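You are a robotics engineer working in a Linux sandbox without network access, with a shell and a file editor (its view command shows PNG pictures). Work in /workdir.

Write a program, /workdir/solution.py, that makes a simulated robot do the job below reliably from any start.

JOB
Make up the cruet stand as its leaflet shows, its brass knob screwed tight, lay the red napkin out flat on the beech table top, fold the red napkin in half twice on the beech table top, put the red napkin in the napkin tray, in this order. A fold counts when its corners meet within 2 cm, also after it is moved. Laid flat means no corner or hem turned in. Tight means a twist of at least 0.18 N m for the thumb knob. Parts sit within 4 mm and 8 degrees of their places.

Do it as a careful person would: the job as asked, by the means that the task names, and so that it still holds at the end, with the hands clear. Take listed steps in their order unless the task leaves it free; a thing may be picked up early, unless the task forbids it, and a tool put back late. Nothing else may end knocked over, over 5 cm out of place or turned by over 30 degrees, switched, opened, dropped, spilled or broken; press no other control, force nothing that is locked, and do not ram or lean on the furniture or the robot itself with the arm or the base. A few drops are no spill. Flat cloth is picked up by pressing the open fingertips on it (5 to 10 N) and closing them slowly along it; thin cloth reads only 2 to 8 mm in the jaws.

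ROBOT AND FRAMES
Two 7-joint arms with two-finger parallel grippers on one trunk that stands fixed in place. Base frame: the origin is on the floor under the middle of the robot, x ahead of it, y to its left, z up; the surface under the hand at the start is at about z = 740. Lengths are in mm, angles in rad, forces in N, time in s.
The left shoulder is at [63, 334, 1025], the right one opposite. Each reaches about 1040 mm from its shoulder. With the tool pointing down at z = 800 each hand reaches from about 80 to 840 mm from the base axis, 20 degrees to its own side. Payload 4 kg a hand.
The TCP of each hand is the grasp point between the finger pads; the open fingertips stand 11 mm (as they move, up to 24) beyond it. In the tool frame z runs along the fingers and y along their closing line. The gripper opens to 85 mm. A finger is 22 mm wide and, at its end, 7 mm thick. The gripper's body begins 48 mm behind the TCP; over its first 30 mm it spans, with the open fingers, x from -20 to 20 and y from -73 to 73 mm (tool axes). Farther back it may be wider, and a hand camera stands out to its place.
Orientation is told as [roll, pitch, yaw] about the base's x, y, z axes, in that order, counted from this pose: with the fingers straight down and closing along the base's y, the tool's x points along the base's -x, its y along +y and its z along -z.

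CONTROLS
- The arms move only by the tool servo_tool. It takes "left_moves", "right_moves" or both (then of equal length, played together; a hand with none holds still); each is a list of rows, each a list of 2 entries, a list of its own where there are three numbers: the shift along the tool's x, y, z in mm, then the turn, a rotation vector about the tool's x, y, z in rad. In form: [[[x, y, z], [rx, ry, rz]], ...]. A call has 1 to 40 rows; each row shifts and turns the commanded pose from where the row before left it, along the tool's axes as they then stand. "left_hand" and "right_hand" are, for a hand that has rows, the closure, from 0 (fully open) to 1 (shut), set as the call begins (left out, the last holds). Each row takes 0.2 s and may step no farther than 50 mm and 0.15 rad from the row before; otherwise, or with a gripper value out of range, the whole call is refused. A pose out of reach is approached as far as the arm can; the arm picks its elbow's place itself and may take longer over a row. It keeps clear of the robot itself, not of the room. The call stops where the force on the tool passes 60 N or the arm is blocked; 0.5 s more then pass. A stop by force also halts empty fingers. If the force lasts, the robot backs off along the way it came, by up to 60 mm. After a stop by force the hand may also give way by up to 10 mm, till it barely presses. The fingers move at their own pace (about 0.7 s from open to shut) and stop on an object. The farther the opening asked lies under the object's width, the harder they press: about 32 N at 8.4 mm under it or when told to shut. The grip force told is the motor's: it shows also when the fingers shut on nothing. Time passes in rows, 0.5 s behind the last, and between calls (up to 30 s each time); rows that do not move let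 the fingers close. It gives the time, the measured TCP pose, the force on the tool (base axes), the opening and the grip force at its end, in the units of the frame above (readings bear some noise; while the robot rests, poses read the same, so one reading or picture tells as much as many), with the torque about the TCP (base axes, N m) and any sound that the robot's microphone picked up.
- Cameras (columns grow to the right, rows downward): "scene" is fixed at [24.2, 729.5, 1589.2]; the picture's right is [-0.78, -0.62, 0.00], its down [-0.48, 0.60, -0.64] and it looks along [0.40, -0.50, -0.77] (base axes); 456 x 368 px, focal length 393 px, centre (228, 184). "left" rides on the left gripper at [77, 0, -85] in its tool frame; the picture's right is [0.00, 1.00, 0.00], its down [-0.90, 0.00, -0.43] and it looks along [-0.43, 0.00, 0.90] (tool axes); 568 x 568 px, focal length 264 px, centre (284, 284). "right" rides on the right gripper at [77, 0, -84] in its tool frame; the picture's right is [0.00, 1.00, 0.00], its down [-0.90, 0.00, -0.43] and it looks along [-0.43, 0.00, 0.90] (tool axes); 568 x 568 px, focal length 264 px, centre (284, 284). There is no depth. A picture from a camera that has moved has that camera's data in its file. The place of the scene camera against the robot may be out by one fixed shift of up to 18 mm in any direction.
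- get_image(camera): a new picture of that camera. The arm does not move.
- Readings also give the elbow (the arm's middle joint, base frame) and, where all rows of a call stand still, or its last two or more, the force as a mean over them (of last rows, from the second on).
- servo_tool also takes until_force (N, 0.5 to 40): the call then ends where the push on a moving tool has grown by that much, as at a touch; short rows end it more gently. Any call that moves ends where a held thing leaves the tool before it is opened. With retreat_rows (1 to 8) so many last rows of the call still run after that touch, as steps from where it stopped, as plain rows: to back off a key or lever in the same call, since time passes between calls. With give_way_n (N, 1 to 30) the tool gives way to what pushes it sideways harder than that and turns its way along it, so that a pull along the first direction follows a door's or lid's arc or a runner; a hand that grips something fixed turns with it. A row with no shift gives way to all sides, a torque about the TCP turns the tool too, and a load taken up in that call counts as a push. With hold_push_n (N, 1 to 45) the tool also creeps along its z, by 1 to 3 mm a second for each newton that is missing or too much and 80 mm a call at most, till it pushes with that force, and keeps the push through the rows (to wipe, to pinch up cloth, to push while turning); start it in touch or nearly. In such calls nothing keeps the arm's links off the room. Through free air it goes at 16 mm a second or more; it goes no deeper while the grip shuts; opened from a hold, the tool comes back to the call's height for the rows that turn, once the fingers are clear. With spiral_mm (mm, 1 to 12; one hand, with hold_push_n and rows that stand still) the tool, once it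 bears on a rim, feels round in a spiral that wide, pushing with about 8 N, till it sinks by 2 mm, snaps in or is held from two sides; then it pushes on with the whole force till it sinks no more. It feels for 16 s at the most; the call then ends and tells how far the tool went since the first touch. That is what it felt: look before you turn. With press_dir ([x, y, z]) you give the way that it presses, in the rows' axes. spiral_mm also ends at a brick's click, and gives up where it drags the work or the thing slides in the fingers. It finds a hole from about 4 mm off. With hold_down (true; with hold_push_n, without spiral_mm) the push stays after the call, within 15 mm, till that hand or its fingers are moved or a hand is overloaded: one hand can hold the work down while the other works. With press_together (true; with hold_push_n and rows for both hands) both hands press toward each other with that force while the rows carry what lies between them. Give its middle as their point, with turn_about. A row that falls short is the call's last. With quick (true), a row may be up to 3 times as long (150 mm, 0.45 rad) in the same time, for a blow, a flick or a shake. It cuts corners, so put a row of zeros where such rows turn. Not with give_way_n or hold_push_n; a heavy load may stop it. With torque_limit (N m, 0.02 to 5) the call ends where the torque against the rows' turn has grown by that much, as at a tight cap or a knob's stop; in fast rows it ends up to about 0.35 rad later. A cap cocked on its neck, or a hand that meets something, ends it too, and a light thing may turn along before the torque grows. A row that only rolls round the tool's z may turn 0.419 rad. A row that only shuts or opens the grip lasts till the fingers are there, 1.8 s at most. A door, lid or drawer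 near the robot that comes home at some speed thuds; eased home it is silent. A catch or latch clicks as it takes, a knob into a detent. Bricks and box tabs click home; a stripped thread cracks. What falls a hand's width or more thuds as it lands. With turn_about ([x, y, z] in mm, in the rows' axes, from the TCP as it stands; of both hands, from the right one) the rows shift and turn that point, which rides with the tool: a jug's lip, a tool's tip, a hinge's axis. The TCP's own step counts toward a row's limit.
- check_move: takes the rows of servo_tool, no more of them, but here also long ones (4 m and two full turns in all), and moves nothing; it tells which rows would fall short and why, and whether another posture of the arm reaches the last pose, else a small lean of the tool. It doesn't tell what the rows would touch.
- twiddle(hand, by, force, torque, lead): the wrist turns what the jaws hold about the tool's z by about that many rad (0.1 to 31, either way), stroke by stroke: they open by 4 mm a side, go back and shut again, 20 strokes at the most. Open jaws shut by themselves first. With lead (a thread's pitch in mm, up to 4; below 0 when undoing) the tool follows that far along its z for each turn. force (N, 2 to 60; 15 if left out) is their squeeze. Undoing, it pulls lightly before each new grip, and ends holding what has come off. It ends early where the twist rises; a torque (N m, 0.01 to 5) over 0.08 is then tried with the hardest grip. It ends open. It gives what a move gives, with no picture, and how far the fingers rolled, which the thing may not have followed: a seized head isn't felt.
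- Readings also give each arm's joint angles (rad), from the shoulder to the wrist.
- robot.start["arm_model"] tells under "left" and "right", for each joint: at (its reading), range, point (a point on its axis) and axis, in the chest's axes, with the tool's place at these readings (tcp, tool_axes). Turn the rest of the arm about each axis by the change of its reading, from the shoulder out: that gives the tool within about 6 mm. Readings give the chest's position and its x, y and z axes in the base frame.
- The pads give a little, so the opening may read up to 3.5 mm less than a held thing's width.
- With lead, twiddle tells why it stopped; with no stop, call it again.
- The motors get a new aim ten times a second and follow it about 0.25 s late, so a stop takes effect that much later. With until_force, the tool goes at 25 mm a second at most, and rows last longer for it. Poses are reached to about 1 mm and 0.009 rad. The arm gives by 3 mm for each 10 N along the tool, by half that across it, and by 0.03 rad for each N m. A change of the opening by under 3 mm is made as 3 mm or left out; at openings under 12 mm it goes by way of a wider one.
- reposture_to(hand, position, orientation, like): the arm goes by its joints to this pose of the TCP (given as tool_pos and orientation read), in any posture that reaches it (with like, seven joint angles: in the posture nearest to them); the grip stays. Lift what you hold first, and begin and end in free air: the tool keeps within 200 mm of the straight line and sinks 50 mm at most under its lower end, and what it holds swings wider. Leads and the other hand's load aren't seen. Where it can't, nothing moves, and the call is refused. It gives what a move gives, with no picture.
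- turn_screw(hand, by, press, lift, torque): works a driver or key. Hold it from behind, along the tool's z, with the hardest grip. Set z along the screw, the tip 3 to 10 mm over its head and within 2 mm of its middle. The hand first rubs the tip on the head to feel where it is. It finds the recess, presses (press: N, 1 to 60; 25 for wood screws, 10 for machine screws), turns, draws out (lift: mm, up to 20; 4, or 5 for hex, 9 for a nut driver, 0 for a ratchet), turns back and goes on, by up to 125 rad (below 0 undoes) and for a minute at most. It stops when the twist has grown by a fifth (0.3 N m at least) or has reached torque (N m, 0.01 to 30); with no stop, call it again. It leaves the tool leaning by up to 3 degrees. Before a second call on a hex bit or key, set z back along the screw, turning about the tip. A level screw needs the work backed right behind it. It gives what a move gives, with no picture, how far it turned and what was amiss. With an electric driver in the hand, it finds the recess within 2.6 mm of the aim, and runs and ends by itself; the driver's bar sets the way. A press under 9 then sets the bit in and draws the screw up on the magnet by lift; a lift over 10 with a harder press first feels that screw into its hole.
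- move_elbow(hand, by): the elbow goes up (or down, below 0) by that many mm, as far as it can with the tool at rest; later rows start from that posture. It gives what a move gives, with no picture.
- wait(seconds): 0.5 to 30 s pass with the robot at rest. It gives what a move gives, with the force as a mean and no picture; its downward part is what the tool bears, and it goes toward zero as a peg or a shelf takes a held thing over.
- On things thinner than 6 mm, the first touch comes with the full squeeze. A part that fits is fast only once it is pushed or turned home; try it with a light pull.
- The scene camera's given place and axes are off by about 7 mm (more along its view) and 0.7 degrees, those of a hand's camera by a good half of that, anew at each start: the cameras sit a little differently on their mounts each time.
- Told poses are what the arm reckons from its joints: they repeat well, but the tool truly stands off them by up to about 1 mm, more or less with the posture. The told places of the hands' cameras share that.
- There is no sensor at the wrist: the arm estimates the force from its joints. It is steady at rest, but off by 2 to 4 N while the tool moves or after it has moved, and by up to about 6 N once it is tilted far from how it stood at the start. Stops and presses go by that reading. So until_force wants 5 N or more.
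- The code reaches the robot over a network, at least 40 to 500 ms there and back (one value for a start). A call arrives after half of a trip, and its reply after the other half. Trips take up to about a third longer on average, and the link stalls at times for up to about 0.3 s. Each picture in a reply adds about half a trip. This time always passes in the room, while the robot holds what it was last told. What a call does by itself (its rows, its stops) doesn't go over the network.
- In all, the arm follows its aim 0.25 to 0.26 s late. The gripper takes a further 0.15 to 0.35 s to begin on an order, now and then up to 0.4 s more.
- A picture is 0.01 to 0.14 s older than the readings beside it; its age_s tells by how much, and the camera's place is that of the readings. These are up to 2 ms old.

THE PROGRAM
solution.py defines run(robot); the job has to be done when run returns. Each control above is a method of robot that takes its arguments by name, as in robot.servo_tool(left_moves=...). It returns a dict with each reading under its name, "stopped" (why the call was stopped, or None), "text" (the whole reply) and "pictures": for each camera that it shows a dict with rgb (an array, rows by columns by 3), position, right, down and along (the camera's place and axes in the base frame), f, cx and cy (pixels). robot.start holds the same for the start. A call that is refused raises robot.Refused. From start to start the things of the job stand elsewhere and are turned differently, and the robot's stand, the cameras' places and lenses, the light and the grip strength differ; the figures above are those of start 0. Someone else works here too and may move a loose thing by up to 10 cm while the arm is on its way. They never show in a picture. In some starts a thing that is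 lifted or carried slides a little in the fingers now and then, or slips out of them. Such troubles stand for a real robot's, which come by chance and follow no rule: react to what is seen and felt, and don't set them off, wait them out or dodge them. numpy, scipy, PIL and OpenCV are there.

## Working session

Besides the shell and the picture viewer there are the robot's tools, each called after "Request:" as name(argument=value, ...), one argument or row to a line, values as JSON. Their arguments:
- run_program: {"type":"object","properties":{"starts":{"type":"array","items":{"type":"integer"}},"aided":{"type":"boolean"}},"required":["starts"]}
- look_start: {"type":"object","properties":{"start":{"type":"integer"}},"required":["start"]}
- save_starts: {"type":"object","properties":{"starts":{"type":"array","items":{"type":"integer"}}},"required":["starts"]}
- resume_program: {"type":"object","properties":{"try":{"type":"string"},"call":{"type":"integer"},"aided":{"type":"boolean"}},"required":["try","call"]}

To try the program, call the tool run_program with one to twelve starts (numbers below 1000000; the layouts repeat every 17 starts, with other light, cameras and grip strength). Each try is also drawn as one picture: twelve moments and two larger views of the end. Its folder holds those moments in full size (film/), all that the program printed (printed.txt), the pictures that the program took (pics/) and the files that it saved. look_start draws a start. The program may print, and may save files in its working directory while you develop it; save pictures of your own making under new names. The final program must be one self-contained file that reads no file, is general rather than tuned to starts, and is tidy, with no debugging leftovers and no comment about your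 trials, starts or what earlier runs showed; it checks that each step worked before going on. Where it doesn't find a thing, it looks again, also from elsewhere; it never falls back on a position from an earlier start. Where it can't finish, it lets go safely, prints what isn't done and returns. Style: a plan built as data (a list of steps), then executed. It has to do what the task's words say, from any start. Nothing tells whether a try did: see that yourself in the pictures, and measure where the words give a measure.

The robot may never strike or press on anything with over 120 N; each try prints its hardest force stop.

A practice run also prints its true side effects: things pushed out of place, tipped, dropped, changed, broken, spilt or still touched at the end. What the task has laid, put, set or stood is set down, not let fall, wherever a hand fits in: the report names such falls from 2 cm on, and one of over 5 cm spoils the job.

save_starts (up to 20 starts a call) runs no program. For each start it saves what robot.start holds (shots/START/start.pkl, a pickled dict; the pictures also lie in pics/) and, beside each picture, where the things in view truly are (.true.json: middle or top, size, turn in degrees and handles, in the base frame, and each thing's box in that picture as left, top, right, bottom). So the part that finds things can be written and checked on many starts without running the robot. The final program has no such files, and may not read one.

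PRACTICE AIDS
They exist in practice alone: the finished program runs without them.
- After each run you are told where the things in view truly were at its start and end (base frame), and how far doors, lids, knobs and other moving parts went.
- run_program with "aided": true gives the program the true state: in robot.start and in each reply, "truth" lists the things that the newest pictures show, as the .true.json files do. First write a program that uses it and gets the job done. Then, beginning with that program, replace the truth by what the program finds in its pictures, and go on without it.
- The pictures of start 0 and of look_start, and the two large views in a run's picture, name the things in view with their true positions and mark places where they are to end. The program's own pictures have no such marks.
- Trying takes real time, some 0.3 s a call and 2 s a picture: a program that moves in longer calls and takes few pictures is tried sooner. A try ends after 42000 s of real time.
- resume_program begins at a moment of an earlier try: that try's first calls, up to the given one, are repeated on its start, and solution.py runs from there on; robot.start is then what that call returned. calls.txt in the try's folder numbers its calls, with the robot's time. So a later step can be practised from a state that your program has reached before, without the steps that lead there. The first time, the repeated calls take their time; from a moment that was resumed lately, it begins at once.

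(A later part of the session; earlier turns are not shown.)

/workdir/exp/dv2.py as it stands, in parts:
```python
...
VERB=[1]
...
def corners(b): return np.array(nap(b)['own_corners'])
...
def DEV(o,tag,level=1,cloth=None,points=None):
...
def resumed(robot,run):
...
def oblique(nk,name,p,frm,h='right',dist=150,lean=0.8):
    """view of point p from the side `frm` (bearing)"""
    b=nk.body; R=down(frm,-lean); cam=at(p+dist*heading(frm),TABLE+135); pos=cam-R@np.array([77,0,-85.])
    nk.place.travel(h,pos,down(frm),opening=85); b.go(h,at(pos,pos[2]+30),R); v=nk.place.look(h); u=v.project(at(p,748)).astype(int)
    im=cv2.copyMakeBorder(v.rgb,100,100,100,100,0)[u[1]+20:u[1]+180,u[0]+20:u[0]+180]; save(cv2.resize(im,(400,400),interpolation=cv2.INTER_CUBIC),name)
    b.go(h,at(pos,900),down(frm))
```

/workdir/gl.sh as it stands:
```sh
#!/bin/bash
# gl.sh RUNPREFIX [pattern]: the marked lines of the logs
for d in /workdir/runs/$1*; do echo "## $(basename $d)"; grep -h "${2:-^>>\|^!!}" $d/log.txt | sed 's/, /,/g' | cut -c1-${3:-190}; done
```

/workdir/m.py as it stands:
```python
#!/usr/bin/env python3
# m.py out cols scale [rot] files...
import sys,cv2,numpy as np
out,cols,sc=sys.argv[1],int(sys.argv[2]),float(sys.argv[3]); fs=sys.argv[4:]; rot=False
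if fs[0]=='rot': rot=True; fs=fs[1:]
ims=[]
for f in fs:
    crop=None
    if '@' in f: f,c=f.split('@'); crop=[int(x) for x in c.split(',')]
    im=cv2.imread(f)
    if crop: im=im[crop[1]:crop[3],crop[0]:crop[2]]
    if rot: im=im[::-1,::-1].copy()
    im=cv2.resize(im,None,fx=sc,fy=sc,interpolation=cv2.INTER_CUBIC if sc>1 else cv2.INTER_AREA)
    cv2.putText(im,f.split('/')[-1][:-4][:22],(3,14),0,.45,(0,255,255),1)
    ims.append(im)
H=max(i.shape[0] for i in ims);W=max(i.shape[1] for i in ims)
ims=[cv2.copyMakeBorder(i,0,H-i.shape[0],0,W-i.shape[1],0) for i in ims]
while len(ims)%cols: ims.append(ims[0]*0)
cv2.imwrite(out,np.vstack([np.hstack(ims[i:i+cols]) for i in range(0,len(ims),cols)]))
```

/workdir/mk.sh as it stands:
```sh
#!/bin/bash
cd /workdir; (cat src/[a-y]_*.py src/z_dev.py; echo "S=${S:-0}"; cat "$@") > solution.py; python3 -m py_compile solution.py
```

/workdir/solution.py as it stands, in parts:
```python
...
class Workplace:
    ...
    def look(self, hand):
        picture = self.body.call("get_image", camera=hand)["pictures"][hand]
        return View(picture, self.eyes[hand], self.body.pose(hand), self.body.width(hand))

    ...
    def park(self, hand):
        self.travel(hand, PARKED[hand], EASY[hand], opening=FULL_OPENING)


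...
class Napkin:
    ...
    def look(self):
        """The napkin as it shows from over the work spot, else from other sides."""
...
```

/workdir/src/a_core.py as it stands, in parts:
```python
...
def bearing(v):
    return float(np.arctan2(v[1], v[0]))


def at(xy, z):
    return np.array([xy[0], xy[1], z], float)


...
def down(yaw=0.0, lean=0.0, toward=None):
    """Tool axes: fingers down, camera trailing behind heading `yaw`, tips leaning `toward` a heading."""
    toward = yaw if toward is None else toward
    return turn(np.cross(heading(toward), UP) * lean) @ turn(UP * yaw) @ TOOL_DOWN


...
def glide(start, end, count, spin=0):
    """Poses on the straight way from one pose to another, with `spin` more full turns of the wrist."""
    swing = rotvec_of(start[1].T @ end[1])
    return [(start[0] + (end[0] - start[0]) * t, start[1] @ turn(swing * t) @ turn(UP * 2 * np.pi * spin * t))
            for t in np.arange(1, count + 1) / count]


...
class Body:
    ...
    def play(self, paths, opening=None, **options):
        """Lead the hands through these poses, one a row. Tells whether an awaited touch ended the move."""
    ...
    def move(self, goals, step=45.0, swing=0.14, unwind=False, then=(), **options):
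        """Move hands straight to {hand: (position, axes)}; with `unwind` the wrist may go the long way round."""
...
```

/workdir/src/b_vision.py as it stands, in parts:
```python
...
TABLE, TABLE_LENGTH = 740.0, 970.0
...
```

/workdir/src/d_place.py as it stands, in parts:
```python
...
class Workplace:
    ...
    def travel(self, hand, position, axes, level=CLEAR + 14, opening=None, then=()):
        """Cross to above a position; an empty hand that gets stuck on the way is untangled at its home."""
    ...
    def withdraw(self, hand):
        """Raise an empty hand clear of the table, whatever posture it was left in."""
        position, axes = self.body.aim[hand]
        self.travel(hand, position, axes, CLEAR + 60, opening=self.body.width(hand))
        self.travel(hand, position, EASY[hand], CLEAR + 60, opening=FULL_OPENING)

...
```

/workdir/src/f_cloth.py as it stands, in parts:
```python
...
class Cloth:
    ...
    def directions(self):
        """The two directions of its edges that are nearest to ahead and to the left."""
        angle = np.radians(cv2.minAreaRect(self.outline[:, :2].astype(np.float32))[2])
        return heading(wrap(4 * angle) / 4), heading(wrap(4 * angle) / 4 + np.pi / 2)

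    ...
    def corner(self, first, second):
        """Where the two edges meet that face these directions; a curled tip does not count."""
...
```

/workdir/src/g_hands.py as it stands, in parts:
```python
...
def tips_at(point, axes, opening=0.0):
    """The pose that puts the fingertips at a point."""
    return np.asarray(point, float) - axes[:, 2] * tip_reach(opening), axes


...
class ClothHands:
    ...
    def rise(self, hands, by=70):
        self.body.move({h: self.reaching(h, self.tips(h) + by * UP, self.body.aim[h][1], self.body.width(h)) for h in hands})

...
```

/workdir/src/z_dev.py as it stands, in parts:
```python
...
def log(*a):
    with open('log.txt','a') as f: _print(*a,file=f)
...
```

```bash
cd /workdir; for s in 52 58 63 65; do echo "## $s"; grep -h '^>>\|^!!' runs/136_start$s/log.txt | sed 's/, /,/g' | awk '/== flat: True/{p=1} p{print} /RESULT[23]/{p=0} /RESULT1 (33|53)/{p=0} /fold1: False/{p=0}' | grep -v 'same\|== ' | cut -c1-175; done
```

```text
## 52
>>   pinched  #510 [[677,260,740],[383,262,741],[382,-45,741],[683,2,741]] tips [([670,246,741],1.9),([670,17,742],1.9)]
>>   taut231  #515 [[538,226,1062],[512,241,818],[529,-56,807],[544,-12,1058]] tips [([531,216,1074],1.9),([532,-15,1074],1.9)]
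>>   pulled   #521 [[392,222,865],[532,240,752],[544,-64,741],[397,-10,858]] tips [([384,212,877],1.9),([385,-13,875],1.9)]
>>   goals [534,244,741] [543,-65,741]
>>   goals [524,244,741] [549,-67,741]
>>   laid     #532 01 [520,197,751] [6,43,0] 23 [551,-65,741] [-6,43,1] tips [([514,183,752],1.9),([531,-9,750],1.9)]
>>   unpinched #538 01 [525,242,751] [4,1,2] 23 [550,-68,741] [-3,2,1] tips [([511,223,742],52.1),([534,-49,742],52.1)]
>> strip call 546 t 1370.7 open 0.49 area 0.46 01 [527,242,751] [3,2,1] 23 [550,-69,741] [-3,1,1]
>>   size [322. 156.] 0.92
>> RESULT1 4
>>   pull 70.0 188.8778108840841
>>   scooped  #564 01 [532,240,750] [0,1,0] 32 [542,-30,741] [-4,1,1] tips [([524,-26,742],12.0),([435,-31,747],2.4)]
>>   pulled   #567 [[554,158,749],[552,158,748],[483,-102,824],[543,-45,874]] tips [([525,-41,875],12.0),([436,-47,875],2.4)]
>>   goals [551,165,741] [417,188,741]
>>   goals [551,163,741] [410,187,741]
>>   down     #576 order 0132 [557,158,749] [[-5,0,0],[-23,-29,9],[-37,-48,31]] SPREAD 68 60 tips [([516,134,757],11.5),([426,135,758],2.4)]
>>   opened   #581 order 3012 [526,106,748] [[31,52,1],[26,52,1],[-7,18,20]] SPREAD 60 60 tips [([521,133,769],49.7),([429,132,770],50.4)]
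>> packet call 594 t 1449.3 open 0.26 area 0.237 order 1203 [553,158,748] [[-22,12,1],[10,-2,2],[-34,-27,5]] SPREAD 50 50
>>   size [156. 173.] 0.95
>> RESULT2 50
>>   pinched  #1101 [[680,224,741],[375,247,750],[365,-63,741],[672,-34,741]] tips [([675,209,741],1.9),([656,-18,742],1.9)]
>>   taut232  #1106 [[535,231,1067],[500,229,802],[555,-57,820],[545,-20,1059]] tips [([530,216,1074],1.9),([529,-15,1074],1.9)]
>>   pulled   #1112 [[391,227,870],[555,227,741],[543,-83,742],[401,-20,860]] tips [([386,212,875],1.9),([385,-12,874],1.9)]
>>   goals [555,222,741] [543,-84,741]
>>   goals [544,227,741] [553,-87,741]
>>   laid     #1123 10 [546,217,741] [-7,-34,7] 32 [557,-39,741] [3,-47,1] tips [([534,167,748],1.9),([540,-27,749],1.9)]
>>   unpinched #1129 10 [546,223,741] [-7,5,7] 23 [557,-91,741] [-1,5,3] tips [([531,207,742],52.3),([540,-68,742],51.6)]
>> strip call 1137 t 2553.7 open 0.49 area 0.463 10 [547,223,741] [-4,7,5] 23 [557,-91,741] [-1,4,2]
>>   size [325. 158.] 0.93
>> RESULT1 9
>>   pull 60.0 168.57562965769955
>>   scooped  #1159 10 [543,222,741] [-3,7,5] 23 [554,-48,742] [0,0,4] tips [([534,-46,743],5.3),([435,-51,747],9.1)]
>>   pulled   #1162 10 [554,161,741] [0,5,6] 23 [554,-59,873] [0,0,5] tips [([535,-57,875],5.3),([436,-56,876],9.1)]
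>>   goals [553,168,741] [423,159,741]
>>   goals [553,163,741] [422,165,741]
>>   down     #1171 order 1023 [555,160,741] [[3,6,5],[-11,-33,15],[-10,-30,19]] SPREAD 42 41 tips [([524,127,758],5.3),([426,115,758],9.1)]
>>   opened   #1176 order 1023 [555,161,741] [[5,5,4],[-8,-33,27],[-9,-27,28]] SPREAD 46 40 tips [([528,125,769],49.9),([431,112,769],50.4)]
>> packet call 1188 t 2649.2 open 0.27 area 0.238 order 1032 [566,158,741] [[10,2,6],[-9,2,15],[-11,4,17]] SPREAD 23 21
>>   size [157. 169.] 0.95
>> RESULT2 23
## 58
>>   pinched  #1145 [[688,211,741],[395,246,741],[371,-65,745],[676,-44,741]] tips [([667,200,742],2.1),([659,-29,742],2.1)]
>>   taut231  #1150 [[552,193,1070],[515,216,833],[502,-89,814],[549,-49,1058]] tips [([531,181,1074],2.1),([532,-50,1075],2.1)]
>>   pulled   #1156 [[406,190,871],[522,225,746],[547,-86,741],[403,-45,857]] tips [([386,177,875],2.1),([386,-45,875],2.1)]
>>   goals [523,226,741] [547,-89,741]
>>   goals [523,227,741] [546,-90,741]
>>   laid     #1167 10 [522,224,747] [12,-44,3] 23 [550,-85,741] [-2,44,1] tips [([515,164,749],2.1),([529,-28,749],2.1)]
>>   unpinched #1173 01 [533,219,742] [-11,9,2] 23 [552,-87,741] [1,3,1] tips [([511,203,742],52.0),([532,-68,743],52.5)]
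>> strip call 1182 t 2707.8 open 0.5 area 0.466 01 [535,221,742] [-13,7,2] 32 [553,-85,741] [-1,-3,0]
>>   size [331. 158.] 0.93
>> RESULT1 15
>>   pull 40.0 163.57971710035503
>>   scooped  #1201 01 [539,221,742] [-17,7,2] 23 [544,-45,741] [-1,2,12] tips [([517,-47,745],2.3),([409,-67,747],1.6)]
>>   pulled   #1204 01 [563,173,741] [-29,12,3] 23 [543,-27,870] [-2,1,12] tips [([516,-29,875],2.3),([408,-51,875],1.6)]
>>   goals [556,174,741] [397,175,741]
>>   goals [557,176,741] [399,172,741]
>>   down     #1213 order 0123 [562,182,741] [[-31,10,3],[-5,-44,15],[-8,-36,23]] SPREAD 61 59 tips [([529,140,758],2.3),([421,124,758],1.6)]
>>   opened   #1218 order 0123 [563,183,743] [[-32,9,1],[-6,-35,14],[-6,-42,15]] SPREAD 58 57 tips [([532,139,769],50.4),([424,122,770],49.7)]
>> packet call 1230 t 2780.4 open 0.27 area 0.234 order 0123 [565,183,743] [[-31,10,0],[-6,-14,8],[-7,-1,16]] SPREAD 35 34
>>   size [162. 167.] 0.94
>> RESULT2 35
## 63
>>   pinched  #505 [[355,211,741],[358,-104,741],[663,-85,740],[638,143,740]] tips [([649,141,742],2.1),([653,-71,742],2.1)]
>>   taut213  #510 [[463,192,800],[464,-102,821],[489,-77,1060],[478,138,1055]] tips [([481,147,1073],2.1),([480,-66,1074],2.1)]
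>>   pulled   #516 [[551,204,748],[517,-107,755],[393,-73,862],[381,135,859]] tips [([384,142,876],2.1),([384,-63,874],2.1)]
>>   goals [556,204,741] [522,-106,741]
>>   goals [559,206,741] [496,-101,741]
>>   laid     #527 30 [527,144,741] [34,60,7] 21 [524,-52,748] [-18,-54,5] tips [([536,139,752],2.1),([518,-36,750],2.1)]
>>   unpinched #533 03 [564,213,741] [-30,-10,0] 12 [515,-101,745] [7,6,1] tips [([541,180,743],51.7),([513,-76,743],52.4)]
>> strip call 542 t 1324.1 open 0.5 area 0.454 30 [533,200,742] [31,11,1] 12 [515,-101,745] [8,5,1]
>>   size [331. 155.] 0.91
>> RESULT1 33
>>   missed left
>>   pinched  #727 [[342,206,742],[330,-112,741],[640,-97,740],[646,142,741]] tips [([631,138,743],8.4),([630,-84,741],2.1)]
!! FAILED fold1 728 the napkin is not in the left hand
## 65
>>   missed left right
>>   pinched  #624 [[379,198,744],[377,-114,743],[675,-101,746],[678,115,742]] tips [([668,116,742],2.6),([652,-98,742],1.9)]
>>   taut216  #629 [[551,203,814],[514,-81,790],[552,-79,1078],[539,138,1074]] tips [([529,138,1074],2.6),([528,-79,1074],1.6)]
>>   pulled   #635 [[542,235,741],[566,-74,749],[408,-75,879],[396,135,876]] tips [([386,135,876],2.6),([385,-75,874],1.6)]
>>   goals [545,236,741] [555,-72,741]
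>>   goals [558,240,741] [545,-70,741]
>>   laid     #646 03 [564,242,741] [-10,-66,10] 12 [544,-69,751] [13,64,2] tips [([544,176,750],2.6),([534,-3,749],1.6)]
>>   unpinched #652 03 [571,241,741] [-16,-39,0] 12 [540,-73,741] [18,48,1] tips [([546,217,742],51.5),([533,-43,742],51.8)]
>> strip call 661 t 1408.8 open 0.5 area 0.473 03 [571,242,741] [-15,-40,1] 21 [563,-25,741] [-22,-48,3]
>>   size [321. 166.] 0.95
>> RESULT1 53
```

```bash
cd /workdir; ls runs/136_start{52,58,63,65}/s*.png | grep -v look | tr '\n' ' '; python3 m.py v/a.png 5 0.9 $(ls runs/136_start{52,58,63,65}/s*.png | grep 'strip\|packet\|stowed')
```

```text
runs/136_start52/s06_strip.png runs/136_start52/s07_scoopedl.png runs/136_start52/s08_scoopedr.png runs/136_start52/s09_packet.png runs/136_start52/s28_strip.png runs/136_start52/s29_scoopedl.png runs/136_start52/s30_scoopedr.png runs/136_start52/s31_packet.png runs/136_start52/s32_scoopedl.png runs/136_start52/s33_scoopedr.png runs/136_start52/s34_stowed.png runs/136_start58/s24_strip.png runs/136_start58/s25_scoopedl.png runs/136_start58/s26_scoopedr.png runs/136_start58/s27_packet.png runs/136_start63/s08_strip.png runs/136_start65/s10_strip.png 
```

View /workdir/v/a.png

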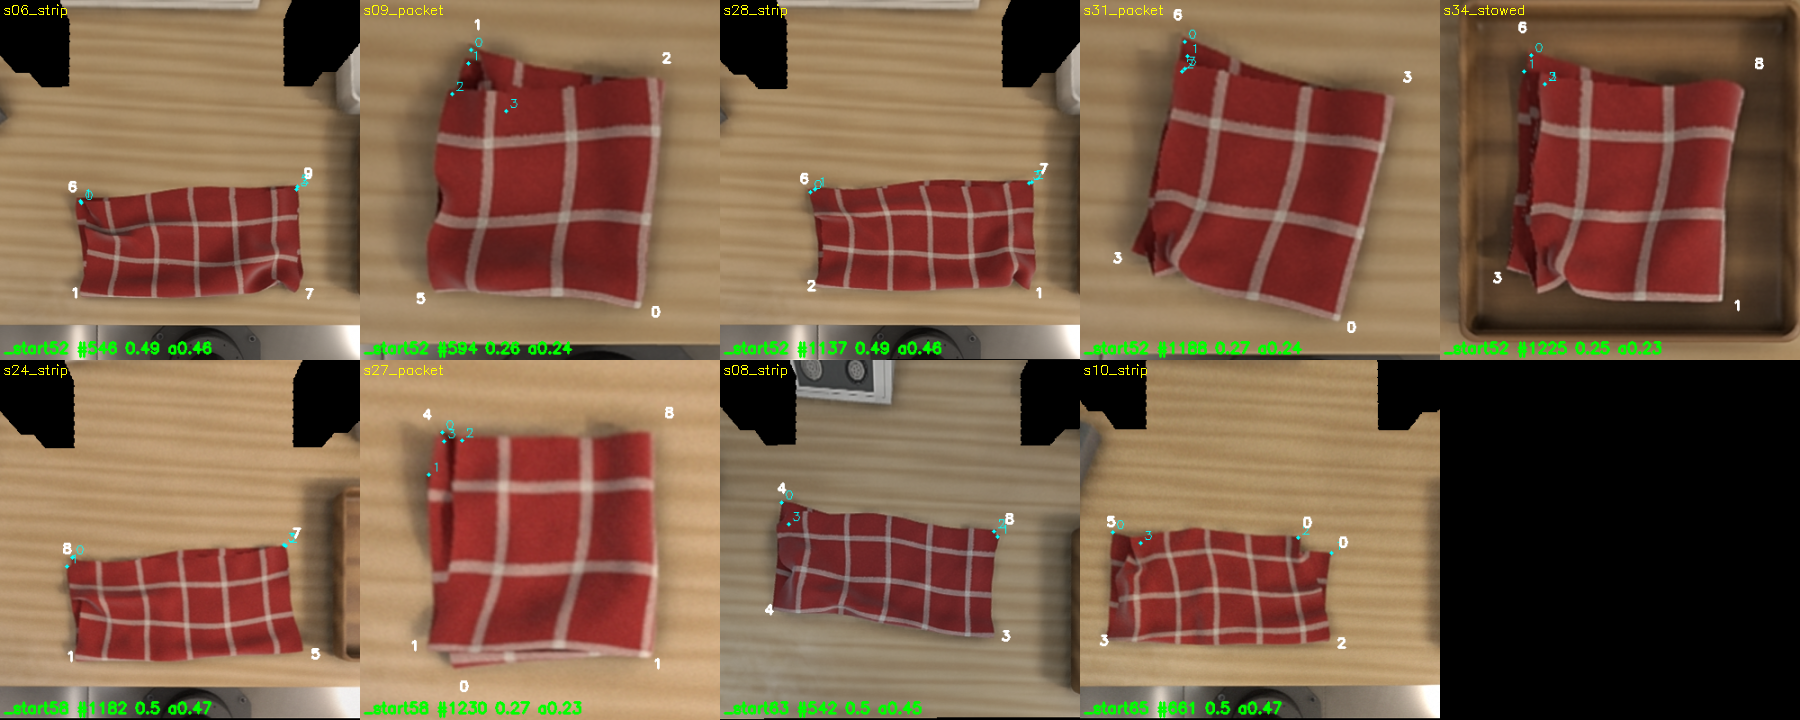

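```bash
cd /workdir; cat dv.py; cat src/z_dev.py; ls runs/13[2-5]*/s*.png | tr '\n' ' '; ls exp | tr '\n' ' '
```

```text
"""offline: exec the sources, load the hand views of a run"""
import glob,pickle,cv2,numpy as np,re
exec(''.join(open(f).read() for f in sorted(glob.glob('/workdir/src/[a-y]_*.py'))))
def records(run):
    with open(glob.glob(f'/workdir/runs/{run}*/data.pkl')[0] if '_' not in run else f'/workdir/runs/{run}/data.pkl','rb') as f:
        while True:
            try: yield pickle.load(f)
            except EOFError: return
def eyes(s):
    E={}
    st=pickle.load(open(f'/workdir/shots/{s}/start.pkl','rb'))
    for h in HANDS:
        E[h]=Eye(); ax=Rotation.from_euler('xyz',st[h+'_orientation']).as_matrix()@TOOL_DOWN
        calibrate(E[h],[View(st['pictures'][h],E[h],(np.array(st[h+'_tool_pos']),ax),85)])
    return E
def view(r,E):
    p=dict(r['pic']); p['rgb']=cv2.imdecode(p['png'],1); h=r['cam']; n=r['now']
    v=View(p,E[h],(np.array(n[h+'_tool_pos']),Rotation.from_euler('xyz',n[h+'_orientation']).as_matrix()@TOOL_DOWN),n[h+'_grip_width']); v.rgb=p['rgb']; v.n=r['n']; v.cam=h
    t=[t for t in r['truth'] or [] if t['name']=='red napkin']; v.C=np.array(t[0]['own_corners']) if t else None; v.open=t[0].get('lies_open') if t else None
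    return v
def views(run,s=0):
    E=eyes(s); return [view(r,E) for r in records(run) if r['cam']!='scene']
def top(v,pts):
    px=v.project(pts).astype(np.float32); return cv2.remap(v.rgb,px[...,0],px[...,1],cv2.INTER_LINEAR)
def up(im): return np.ascontiguousarray(im[::-1,::-1])
def state(s,run='087'):
    st=pickle.load(open(f'/workdir/runs/{run}_start{s}/state.pkl','rb')); E={}
    for h,(m,b) in st['eyes'].items(): E[h]=Eye(); E[h].mount,E[h].beech=m,b
    return E,st
def rsurvey(s):
    E,st=state(s); return [view(r,E) for r in records(f'087_start{s}') if r['tag']=='rsurvey'],st
def selfcal(run,h='left'):
    E={k:Eye() for k in HANDS}; R=[r for r in records(run) if r['cam']==h]
    vs=[view(r,E) for r in R[:7]]; calibrate(E[h],vs[:4]); stand=find_stand(vs[:4]); stand=find_stand(vs[6:7])
    refine_mount(E[h],stand,vs[:4],[v for v in vs if fit_stand([v],stand)[1]>60])
    return {r['n']:view(r,E) for r in R}
def svs(run):
    d=glob.glob(f'/workdir/runs/{run}*')[0]; st=pickle.load(open(d+'/state.pkl','rb')); E={}
    for h,(m,b) in st['eyes'].items(): E[h]=Eye(); E[h].mount,E[h].beech=m,b
    out=[]
    for r in records(d.split('/')[-1]):
        if r['cam']!='scene': v=view(r,E); v.tag=r['tag']; out.append(v)
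    return out,st
def rect(v,c,half=130,n=400,z=743,marks=()):
    g=(np.arange(n)-(n-1)/2)*half*2/n; im=top(v,mesh(c[0]-g,c[1]-g,z)).copy()
    for k in marks: cv2.circle(im,(int(n/2+(c[1]-k[1])*n/2/half),int(n/2+(c[0]-k[0])*n/2/half)),2,(0,255,255),-1)
    cv2.putText(im,f'{v.n}{v.cam[0]}',(3,14),0,.5,(255,255,0),1); return im
def sheet(ims,cols,name='/workdir/v/a.png'):
    ims=list(ims)+[np.zeros_like(ims[0])]*(-len(ims)%cols)
    cv2.imwrite(name,np.vstack([np.hstack(ims[i:i+cols]) for i in range(0,len(ims),cols)])[:,:,::-1])

# ---- development aids
import time as _time, json as _json, pickle as _pickle, os as _os
_call=Body.call
_n=[0]
def log(*a):
    with open('log.txt','a') as f: _print(*a,file=f)
import builtins as _b
_print=_b.print
def _logged(self,control,**a):
    t=_time.time(); r=_call(self,control,**a); _n[0]+=1
    hs=[h for h in HANDS if h+'_moves' in a or a.get('hand')==h]
    if control=='get_image':
        if SAVE_PICS:
            c=dict(r['pictures'][a['camera']]); c['png']=cv2.imencode('.png',c.pop('rgb'))[1]
            with open('data.pkl','ab') as f: _pickle.dump(dict(n=_n[0],cam=a['camera'],pic=c,truth=r.get('truth'),tag=TAG[0],now={k:v for k,v in self.now.items() if k.startswith(('left_','right_'))}),f)
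        n=[t for t in (r.get('truth') or []) if t['name']=='red napkin']
        if DEV_LOG: log(f'#{_n[0]}   pic',a['camera'],*([n[0].get('own_corners'),n[0].get('lies_open')] if n else []))
        return r
    extra={k:str(v)[:150] for k,v in r.items() if not k.startswith(('left_','right_','chest','left joints','right joints','stopped')) and k not in('text','truth','pictures','time_s')}
    if DEV_LOG and 'time_s' in r: log(f"#{_n[0]} {r['time_s']} {control[:5]}",*[f"{h[0].upper()}{len(a.get(h+'_moves',[]))} {np.round(r[h+'_tool_pos'],1).tolist()} {np.round(r[h+'_orientation'],2).tolist()} q{np.round(r[h+'_joint angles'][3:],1).tolist()} F{np.round(r[h+'_wrist_force']).astype(int).tolist()} w{r[h+'_grip_width']} g{r[h+'_grip_force']}" for h in hs],(r['stopped'] or '')[:75],f'[{_time.time()-t:.0f}s]',extra or '')
    return r
DEV_LOG=True
SAVE_PICS=True
TAG=['']
Body.call=_logged
_init=Body.__init__
def _init2(self,robot):
    if 'arm_model' not in robot.start:
        robot.start['arm_model']=_pickle.load(open('/workdir/shots/0/start.pkl','rb'))['arm_model']
    if 'left_tool_pos' not in robot.start: robot.start.update(robot.wait(seconds=0.5))
    _init(self,robot)
Body.__init__=_init2
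def thing(b,name):
    for t in b.now.get('truth') or []:
        if t['name']==name and 'centre' in t: return t
def pic(b,c): return b.call('get_image',camera=c)['pictures'][c]
def DEV(*a): pass
runs/132_start4/s01_packet.png runs/133_start4/s01_packet.png runs/134_start4/s01_packet.png runs/135_start4/s01_packet.png runs/135_start4/s02_stowed.png runs/135_start4/s03_stowed.png boxes1.pkl boxes13.pkl boxes16.pkl boxes4.pkl boxes8.pkl boxes9.pkl c1.py c2.py c3.py c4.py c5.py cl.py common.py dv2.py e1.py e10.py e2.py e3.py e4.py e5.py e6.py e7.py e8.py e9.py f1.py f2.py fl.py flip.py full.py g1.py g10.py g11.py g12.py g13.py g14.py g15.py g2.py g3.py g4.py g5.py g6.py g7.py g8.py g9.py h1.py h2.py h3.py h4.py h5.py h6.py i1.py i2.py i3.py i4.py j1.py j2.py j3.py j4.py j5.py j6.py j7.py j8.py j9.py k1.py k2.py k3.py k4.py k5.py k6.py k7.py k8.py l1.py l2.py loop.py m1.py m2.py m3.py m4.py nd.py old_classical.txt old_foldline.txt old_g_hands2.txt old_g_napkin.txt old_h_napkin2.txt old_halve.txt old_hands2.txt old_hands3.txt old_napkin2.txt old_napkin3.txt old_slay1.txt old_slay2.txt r.py r1.py t1.py t2.py t3.py var.py 
```

```bash
cd /workdir; cat exp/m3.py exp/m4.py exp/var.py; cat > exp/n1.py <<'EOF'
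VERB[0]=2
def run(robot):
    nk,b=resumed(robot,'131'); cl=nk.look(); DEV(nk,'packet',1,cl)
    c=cl.middle
    nk.place.park('right')
    for name,p,frm in (('farL',c+[50,75,0],np.pi/2),('nearL',c+[-50,75,0],np.pi/2)):
        oblique(nk,name,p,frm,'left',dist=130,lean=0.9)
    nk.place.park('left')
    oblique(nk,'near',c+[-75,50,0],np.pi,'right',dist=110,lean=0.5)
EOF
S=4 ./mk.sh exp/dv2.py exp/n1.py; grep -c . solution.py
```

```text
def run(robot):
    nk,b=resumed(robot,'131'); DEVCAMS.clear()
    v=variant([dict(bite=49),dict(bite=46,force=12,drop=2.5),dict(bite=41,force=10,drop=2.5)])
    nk.look(); nk.fold_twice(**v); nk.check_shape(HALF,HALF)
def run(robot):
    nk,b=resumed(robot,'131'); DEVCAMS.clear()
    cl=nk.look(); a,l=cl.directions(); c=cl.corner(l,a)
    nk.hands.pat('right',[c-12*a-k*l+6*UP for k in (34,14)],down(bearing(a)))
    nk.check_shape(HALF,HALF); nk.stow(); nk.check_tray()
    cl=nk.cloth; a,l=cl.directions(); c=cl.corner(l,a)
    nk.hands.pat('right',[c-12*a-k*l+6*UP for k in (34,14)],down(bearing(a))); nk.check_tray()
def variant(VARS):
    i=int(open('/workdir/var.txt').read()); open('/workdir/var.txt','w').write(str(i+1)); log('>> VARIANT',VARS[i%len(VARS)]); return VARS[i%len(VARS)]
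1969
```

Request:
resume_program(
  try="133_start4",
  call=534,
  aided=true,
)

```text
start 4: the program ran to its end; ended at 1064 s after 19 calls; force stops 0; side effects: none; picture: runs/137_start4/film.png
truly, at the start (base frame, mm): cruet stand middle [565.0, 253.0, 803.0], turned -69.0 degrees; handle post middle [419.0, 491.0, 796.0], turned -93.0 degrees; salt shaker middle [400.0, 207.0, 778.0], turned 45.0 degrees; pepper shaker middle [279.0, 488.0, 778.0], turned 118.0 degrees; sesame oil cruet middle [468.0, 397.0, 784.0], turned -160.0 degrees; rice vinegar cruet middle [373.0, 306.0, 784.0], turned 91.0 degrees; thumb knob middle [346.0, 537.0, 756.0], turned 165.0 degrees; red napkin middle [661.0, -243.0, 770.0], its own corners [[610.0, -124.0, 759.0], [573.0, -307.0, 756.0], [730.0, -357.0, 757.0], [742.0, -178.0, 757.0]], 32% lying open; beech table top top [598.0, 50.0, 740.0], turned -90.0 degrees; napkin tray top [408.0, -270.0, 745.0], turned -90.0 degrees; linen basket middle [659.0, -244.0, 758.0], turned -95.0 degrees; peg board middle [389.0, 492.0, 755.0], turned -93.0 degrees; napkin tray middle [408.0, -270.0, 754.0], turned -90.0 degrees; leaflet middle [800.0, 292.0, 873.0], turned -86.0 degrees
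truly, at the end (base frame, mm): cruet stand middle [563.0, 441.0, 803.0], turned -69.0 degrees; handle post middle [562.0, 441.0, 810.0], turned -75.0 degrees; salt shaker middle [512.0, 462.0, 790.0], turned 30.0 degrees; pepper shaker middle [540.0, 390.0, 790.0], turned -159.0 degrees; sesame oil cruet middle [584.0, 491.0, 796.0], turned 87.0 degrees; rice vinegar cruet middle [614.0, 418.0, 796.0], turned -120.0 degrees; thumb knob middle [563.0, 441.0, 865.0], turned 165.0 degrees; red napkin middle [483.0, 64.0, 747.0], its own corners [[564.0, 122.0, 741.0], [564.0, 122.0, 761.0], [579.0, 129.0, 748.0], [563.0, 119.0, 742.0]], 27% lying open; beech table top top [598.0, 50.0, 740.0], turned -90.0 degrees; napkin tray top [408.0, -270.0, 745.0], turned -90.0 degrees; peg board middle [389.0, 492.0, 755.0], turned -92.0 degrees; napkin tray middle [408.0, -270.0, 754.0], turned -90.0 degrees
```

```bash
cd /workdir; python3 m.py v/a.png 4 1.1 runs/137_start4/s*.png
```

```text
(no output)
```

View /workdir/v/a.png

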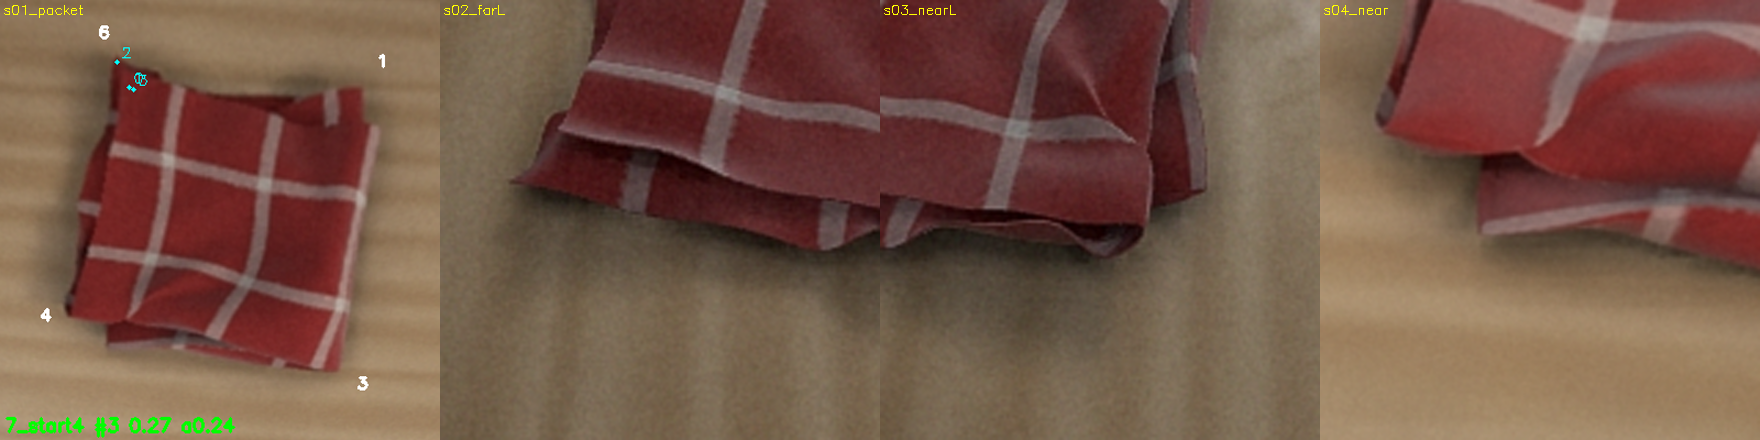

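```bash
cd /workdir; cat > exp/n2.py <<'EOF'
VERB[0]=2
def press(nk,h,p,axes,force,by=None,opening=0,rows=6):
    hs,b=nk.hands,nk.body
    pose=tips_at(at(p,TABLE+30),axes,opening)
    b.move({h:tips_at(at(p,TABLE+50),axes,opening)},opening={h:opening}); b.move({h:tips_at(at(p,TABLE+12),axes,opening)},12)
    b.play({h:[b.aim[h]]*7},hold_push_n=force); b.aim[h]=b.pose(h)
    if by is not None:
        b.play({h:glide(b.aim[h],(b.aim[h][0]+by,axes),rows)},hold_push_n=force); b.aim[h]=b.pose(h)
    DEV(nk,'pressed',2); hs.rise([h],45); DEV(nk,'risen',2)
def run(robot):
    nk,b=resumed(robot,'131'); cl=nk.look(); DEV(nk,'packet',1,cl)
    a,l=cl.directions(); s=cl.corner(l,-a); c=cl.corner(l,a); R=down(bearing(a))
    nk.place.travel('right',at(s,860),R,opening=0)
    press(nk,'right',s+14*a-12*l,R,8)
    press(nk,'right',s+14*a-35*l,R,8)
    press(nk,'right',s+30*a-45*l,R,5,35*l)
    DEV(nk,'packet',1,nk.look())
    nk.place.travel('right',at(c,860),R,opening=0)
    press(nk,'right',c-75*a-22*l,R,8)
    press(nk,'right',c-45*a-45*l,R,5,25*l+20*a)
    DEV(nk,'packet',1,nk.look())
EOF
S=4 ./mk.sh exp/dv2.py exp/n2.py
```

```text
(no output)
```

Request:
resume_program(
  try="133_start4",
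  call=534,
  aided=true,
)

```text
start 4: the program ran to its end; ended at 1082 s after 46 calls; force stops 0; side effects: none; picture: runs/138_start4/film.png
truly, at the start (base frame, mm): cruet stand middle [565.0, 253.0, 803.0], turned -69.0 degrees; handle post middle [419.0, 491.0, 796.0], turned -93.0 degrees; salt shaker middle [400.0, 207.0, 778.0], turned 45.0 degrees; pepper shaker middle [279.0, 488.0, 778.0], turned 118.0 degrees; sesame oil cruet middle [468.0, 397.0, 784.0], turned -160.0 degrees; rice vinegar cruet middle [373.0, 306.0, 784.0], turned 91.0 degrees; thumb knob middle [346.0, 537.0, 756.0], turned 165.0 degrees; red napkin middle [661.0, -243.0, 770.0], its own corners [[610.0, -124.0, 759.0], [573.0, -307.0, 756.0], [730.0, -357.0, 757.0], [742.0, -178.0, 757.0]], 32% lying open; beech table top top [598.0, 50.0, 740.0], turned -90.0 degrees; napkin tray top [408.0, -270.0, 745.0], turned -90.0 degrees; linen basket middle [659.0, -244.0, 758.0], turned -95.0 degrees; peg board middle [389.0, 492.0, 755.0], turned -93.0 degrees; napkin tray middle [408.0, -270.0, 754.0], turned -90.0 degrees; leaflet middle [800.0, 292.0, 873.0], turned -86.0 degrees
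truly, at the end (base frame, mm): cruet stand middle [563.0, 441.0, 803.0], turned -69.0 degrees; handle post middle [562.0, 441.0, 810.0], turned -75.0 degrees; salt shaker middle [512.0, 462.0, 790.0], turned 30.0 degrees; pepper shaker middle [540.0, 390.0, 790.0], turned -159.0 degrees; sesame oil cruet middle [584.0, 491.0, 796.0], turned 87.0 degrees; rice vinegar cruet middle [614.0, 418.0, 796.0], turned -120.0 degrees; thumb knob middle [563.0, 441.0, 865.0], turned 165.0 degrees; red napkin middle [509.0, 112.0, 747.0], its own corners [[589.0, 169.0, 741.0], [589.0, 172.0, 761.0], [605.0, 175.0, 749.0], [589.0, 167.0, 742.0]], 27% lying open; beech table top top [598.0, 50.0, 740.0], turned -90.0 degrees; napkin tray top [408.0, -270.0, 745.0], turned -90.0 degrees; peg board middle [389.0, 492.0, 755.0], turned -92.0 degrees; leaflet middle [800.0, 292.0, 873.0], turned -86.0 degrees
```

```bash
cd /workdir; ./gl.sh 138; python3 m.py v/a.png 4 1.0 runs/138_start4/s*.png
```

```text
## 138_start4
>> packet call 3 t 1033.6 open 0.27 area 0.239 order 0321 [564,122,741] [[-1,-3,1],[15,7,7],[0,0,20]] SPREAD 21 18
>>   pressed  #8 order 0321 [564,122,741] [[-1,-3,1],[15,6,7],[0,1,20]] SPREAD 20 18 tips [([400,420,1069],85.3),([438,145,742],0.0)]
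>>   risen    #10 order 0321 [564,122,741] [[-1,-3,1],[15,6,7],[0,1,20]] SPREAD 20 18 tips [([400,420,1069],85.3),([438,144,784],0.0)]
>>   pressed  #14 order 0321 [564,122,741] [[-1,-3,1],[15,7,7],[0,1,21]] SPREAD 21 18 tips [([400,420,1069],85.3),([434,120,743],0.0)]
>>   risen    #16 order 0321 [564,122,741] [[-1,-3,1],[15,7,8],[0,1,21]] SPREAD 21 18 tips [([400,421,1069],85.3),([434,120,782],0.0)]
>>   pressed  #21 order 0321 [570,146,741] [[-1,-3,1],[16,5,8],[-1,3,20]] SPREAD 20 18 tips [([400,420,1069],85.3),([453,143,743],0.0)]
>>   risen    #23 order 0321 [570,146,741] [[-1,-3,1],[15,5,8],[-1,2,20]] SPREAD 20 17 tips [([400,421,1069],85.3),([452,142,784],0.0)]
>> packet call 28 t 1060.9 open 0.27 area 0.241 order 0321 [570,146,741] [[-1,-3,1],[15,5,8],[-1,2,20]] SPREAD 20 17
>>   pressed  #33 order 0321 [570,146,741] [[-1,-2,1],[15,6,8],[-1,3,20]] SPREAD 20 17 tips [([400,421,1069],85.3),([502,115,742],0.0)]
>>   risen    #35 order 0321 [570,146,741] [[-1,-2,1],[15,6,8],[-1,3,20]] SPREAD 20 17 tips [([401,421,1069],85.3),([501,114,782],0.0)]
>>   pressed  #40 order 0321 [589,169,741] [[0,-2,1],[16,7,8],[0,2,20]] SPREAD 20 18 tips [([400,422,1069],85.3),([552,108,743],0.0)]
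>>   risen    #42 order 0321 [589,169,741] [[0,-2,1],[16,6,8],[0,3,20]] SPREAD 20 17 tips [([400,422,1069],85.3),([551,107,784],0.0)]
>> packet call 46 t 1081.7 open 0.27 area 0.24 order 0321 [589,169,741] [[0,-2,1],[16,6,8],[0,3,20]] SPREAD 20 17
```

View /workdir/v/a.png

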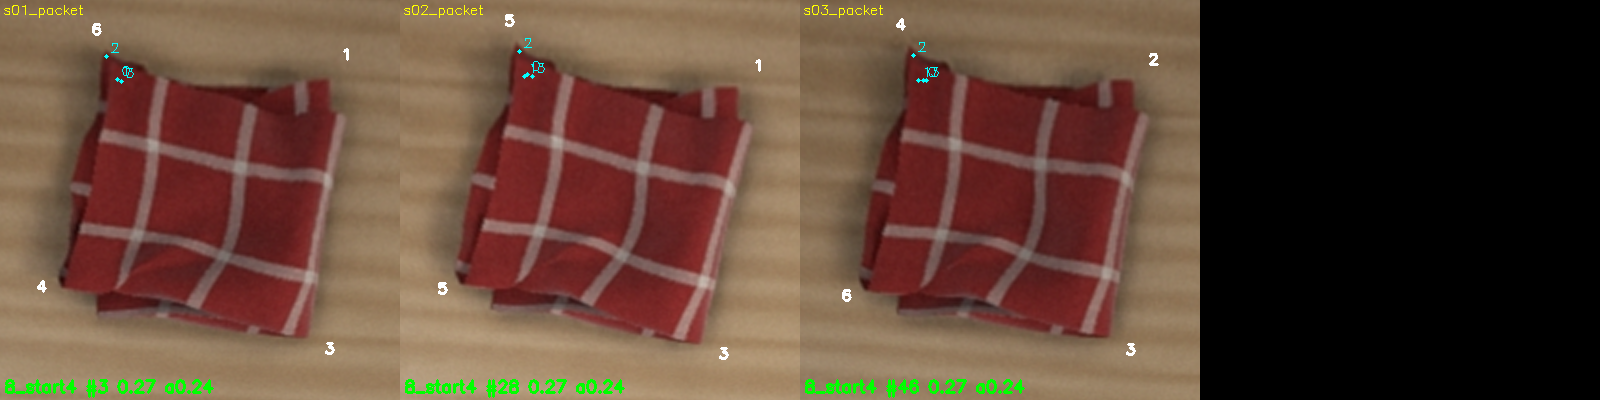

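```bash
cd /workdir; python3 - <<'EOF'
s=open('exp/n2.py').read()
s=s[:s.index('def run')]
open('exp/pr.py','w').write(s)
EOF
cat > exp/n3.py <<'EOF'
def run(robot):
    nk,b=resumed(robot,'131'); cl=nk.look(); DEV(nk,'packet',1,cl)
    a,l=cl.directions(); R=down(bearing(a)); D=lambda:at(max(corners(b),key=lambda p:p[2]),741)
    c=D(); nk.place.travel('right',at(c,860),R,opening=0)
    for da,dl in ((-30,-27),(-10,-45),(-50,-8),(4,2),(-11,-8)):
        log('>> press',da,dl); press(nk,'right',c+da*a+dl*l,R,6)
    nk.place.withdraw('right'); nk.place.park('right')
    oblique(nk,'farL',c,np.pi/2,'left',dist=110,lean=0.9)
    oblique(nk,'farD',c,np.pi/5,'left',dist=110,lean=0.7)
EOF
S=4 ./mk.sh exp/dv2.py exp/pr.py exp/n3.py
```

```text
(no output)
```

Request:
resume_program(
  try="133_start4",
  call=534,
  aided=true,
)

```text
start 4: the program crashed; ended at 1087 s after 46 calls; force stops 0; side effects: none; picture: runs/139_start4/film.png
truly, at the start (base frame, mm): cruet stand middle [565.0, 253.0, 803.0], turned -69.0 degrees; handle post middle [419.0, 491.0, 796.0], turned -93.0 degrees; salt shaker middle [400.0, 207.0, 778.0], turned 45.0 degrees; pepper shaker middle [279.0, 488.0, 778.0], turned 118.0 degrees; sesame oil cruet middle [468.0, 397.0, 784.0], turned -160.0 degrees; rice vinegar cruet middle [373.0, 306.0, 784.0], turned 91.0 degrees; thumb knob middle [346.0, 537.0, 756.0], turned 165.0 degrees; red napkin middle [661.0, -243.0, 770.0], its own corners [[610.0, -124.0, 759.0], [573.0, -307.0, 756.0], [730.0, -357.0, 757.0], [742.0, -178.0, 757.0]], 32% lying open; beech table top top [598.0, 50.0, 740.0], turned -90.0 degrees; napkin tray top [408.0, -270.0, 745.0], turned -90.0 degrees; linen basket middle [659.0,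 -244.0, 758.0], turned -95.0 degrees; peg board middle [389.0, 492.0, 755.0], turned -93.0 degrees; napkin tray middle [408.0, -270.0, 754.0], turned -90.0 degrees; leaflet middle [800.0, 292.0, 873.0], turned -86.0 degrees
truly, at the end (base frame, mm): cruet stand middle [563.0, 441.0, 803.0], turned -69.0 degrees; handle post middle [562.0, 441.0, 810.0], turned -75.0 degrees; salt shaker middle [512.0, 462.0, 790.0], turned 30.0 degrees; pepper shaker middle [540.0, 390.0, 790.0], turned -159.0 degrees; sesame oil cruet middle [584.0, 491.0, 796.0], turned 87.0 degrees; rice vinegar cruet middle [614.0, 418.0, 796.0], turned -120.0 degrees; thumb knob middle [563.0, 441.0, 865.0], turned 165.0 degrees; red napkin middle [484.0, 64.0, 747.0], its own corners [[565.0, 123.0, 741.0], [566.0, 126.0, 753.0], [581.0, 132.0, 745.0], [565.0, 121.0, 742.0]], 27% lying open; beech table top top [598.0, 50.0, 740.0], turned -90.0 degrees; napkin tray top [408.0, -270.0, 745.0], turned -90.0 degrees; leaflet middle [800.0, 292.0, 873.0], turned -86.0 degrees; splash collar middle [373.0, -565.0, 753.0], turned -90.0 degrees; napkin tray middle [408.0, -270.0, 754.0], turned -90.0 degrees; peg board middle [389.0, 492.0, 755.0], turned -92.0 degrees; enamel pot middle [548.0, -685.0, 781.0], turned -90.0 degrees; linen basket middle [657.0, -244.0, 758.0], turned -94.0 degrees
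Traceback (most recent call last):
  File "solution.py", line 2345, in run
    oblique(nk,'farD',c,np.pi/5,'left',dist=110,lean=0.7)
    ~~~~~~~^^^^^^^^^^^^^^^^^^^^^^^^^^^^^^^^^^^^^^^^^^^^^^
  File "solution.py", line 2325, in oblique
    nk.place.travel(h,pos,down(frm),opening=85); b.go(h,at(pos,pos[2]+30),R); v=nk.place.look(h); u=v.project(at(p,748)).astype(int)
                                                 ~~~~^^^^^^^^^^^^^^^^^^^^^^^
  File "solution.py", line 239, in go
    return self.move({hand: (position, axes)}, opening=opening, **options)
           ~~~~~~~~~^^^^^^^^^^^^^^^^^^^^^^^^^^^^^^^^^^^^^^^^^^^^^^^^^^^^^^
  File "solution.py", line 235, in move
    return self.play({h: glide(self.aim[h], g, count, spins[h]) for h, g in goals.items()}, **options)
           ~~~~~~~~~^^^^^^^^^^^^^^^^^^^^^^^^^^^^^^^^^^^^^^^^^^^^^^^^^^^^^^^^^^^^^^^^^^^^^^^^^^^^^^^^^^
  File "solution.py", line 196, in play
    raise OutOfReach(f"the {hand} hand cannot reach {np.round(aim_p)}")
<run_path>.OutOfReach: the left hand cannot reach [656. 189. 790.]
```

```bash
cd /workdir; ./gl.sh 139; python3 m.py v/a.png 4 1.3 runs/139_start4/s*.png
```

```text
## 139_start4
>> packet call 3 t 1033.6 open 0.27 area 0.239 order 0321 [564,122,741] [[-1,-3,1],[15,7,7],[0,0,20]] SPREAD 21 18
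>> press -30 -27
>>   pressed  #8 order 0321 [564,123,741] [[0,-3,1],[15,6,7],[0,-2,16]] SPREAD 19 17 tips [([400,420,1069],85.3),([533,101,743],0.0)]
>>   risen    #10 order 0321 [564,122,741] [[0,-2,1],[16,7,7],[0,1,19]] SPREAD 20 18 tips [([400,420,1069],85.3),([532,99,784],0.0)]
>> press -10 -45
>>   pressed  #14 order 0321 [565,123,743] [[-1,-3,0],[15,6,5],[-1,-6,19]] SPREAD 24 20 tips [([400,420,1069],85.3),([549,80,743],0.0)]
>>   risen    #16 order 0321 [564,123,741] [[0,-3,1],[16,7,6],[1,1,18]] SPREAD 20 18 tips [([400,421,1069],85.3),([549,80,785],0.0)]
>> press -50 -8
>>   pressed  #20 order 0321 [565,123,741] [[-1,-3,1],[15,7,11],[-2,2,17]] SPREAD 21 18 tips [([400,420,1069],85.3),([513,120,743],0.0)]
>>   risen    #22 order 0321 [564,123,741] [[0,-3,1],[17,7,6],[0,1,18]] SPREAD 21 19 tips [([400,421,1069],85.3),([512,120,783],0.0)]
>> press 4 2
>>   pressed  #26 order 0213 [565,123,740] [[16,8,0],[1,4,1],[0,-2,1]] SPREAD 18 18 tips [([400,420,1069],85.3),([569,124,742],0.0)]
>>   risen    #28 order 0321 [565,123,741] [[-1,-3,1],[16,8,5],[0,2,14]] SPREAD 20 20 tips [([400,421,1069],85.3),([568,123,780],0.0)]
>> press -11 -8
>>   pressed  #32 order 0312 [566,124,740] [[-1,-3,1],[1,3,2],[15,7,2]] SPREAD 18 18 tips [([400,420,1069],85.3),([554,117,743],0.0)]
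>>   risen    #34 order 0321 [565,123,741] [[0,-2,1],[16,9,4],[1,3,12]] SPREAD 19 19 tips [([400,421,1069],85.3),([553,116,782],0.0)]
```

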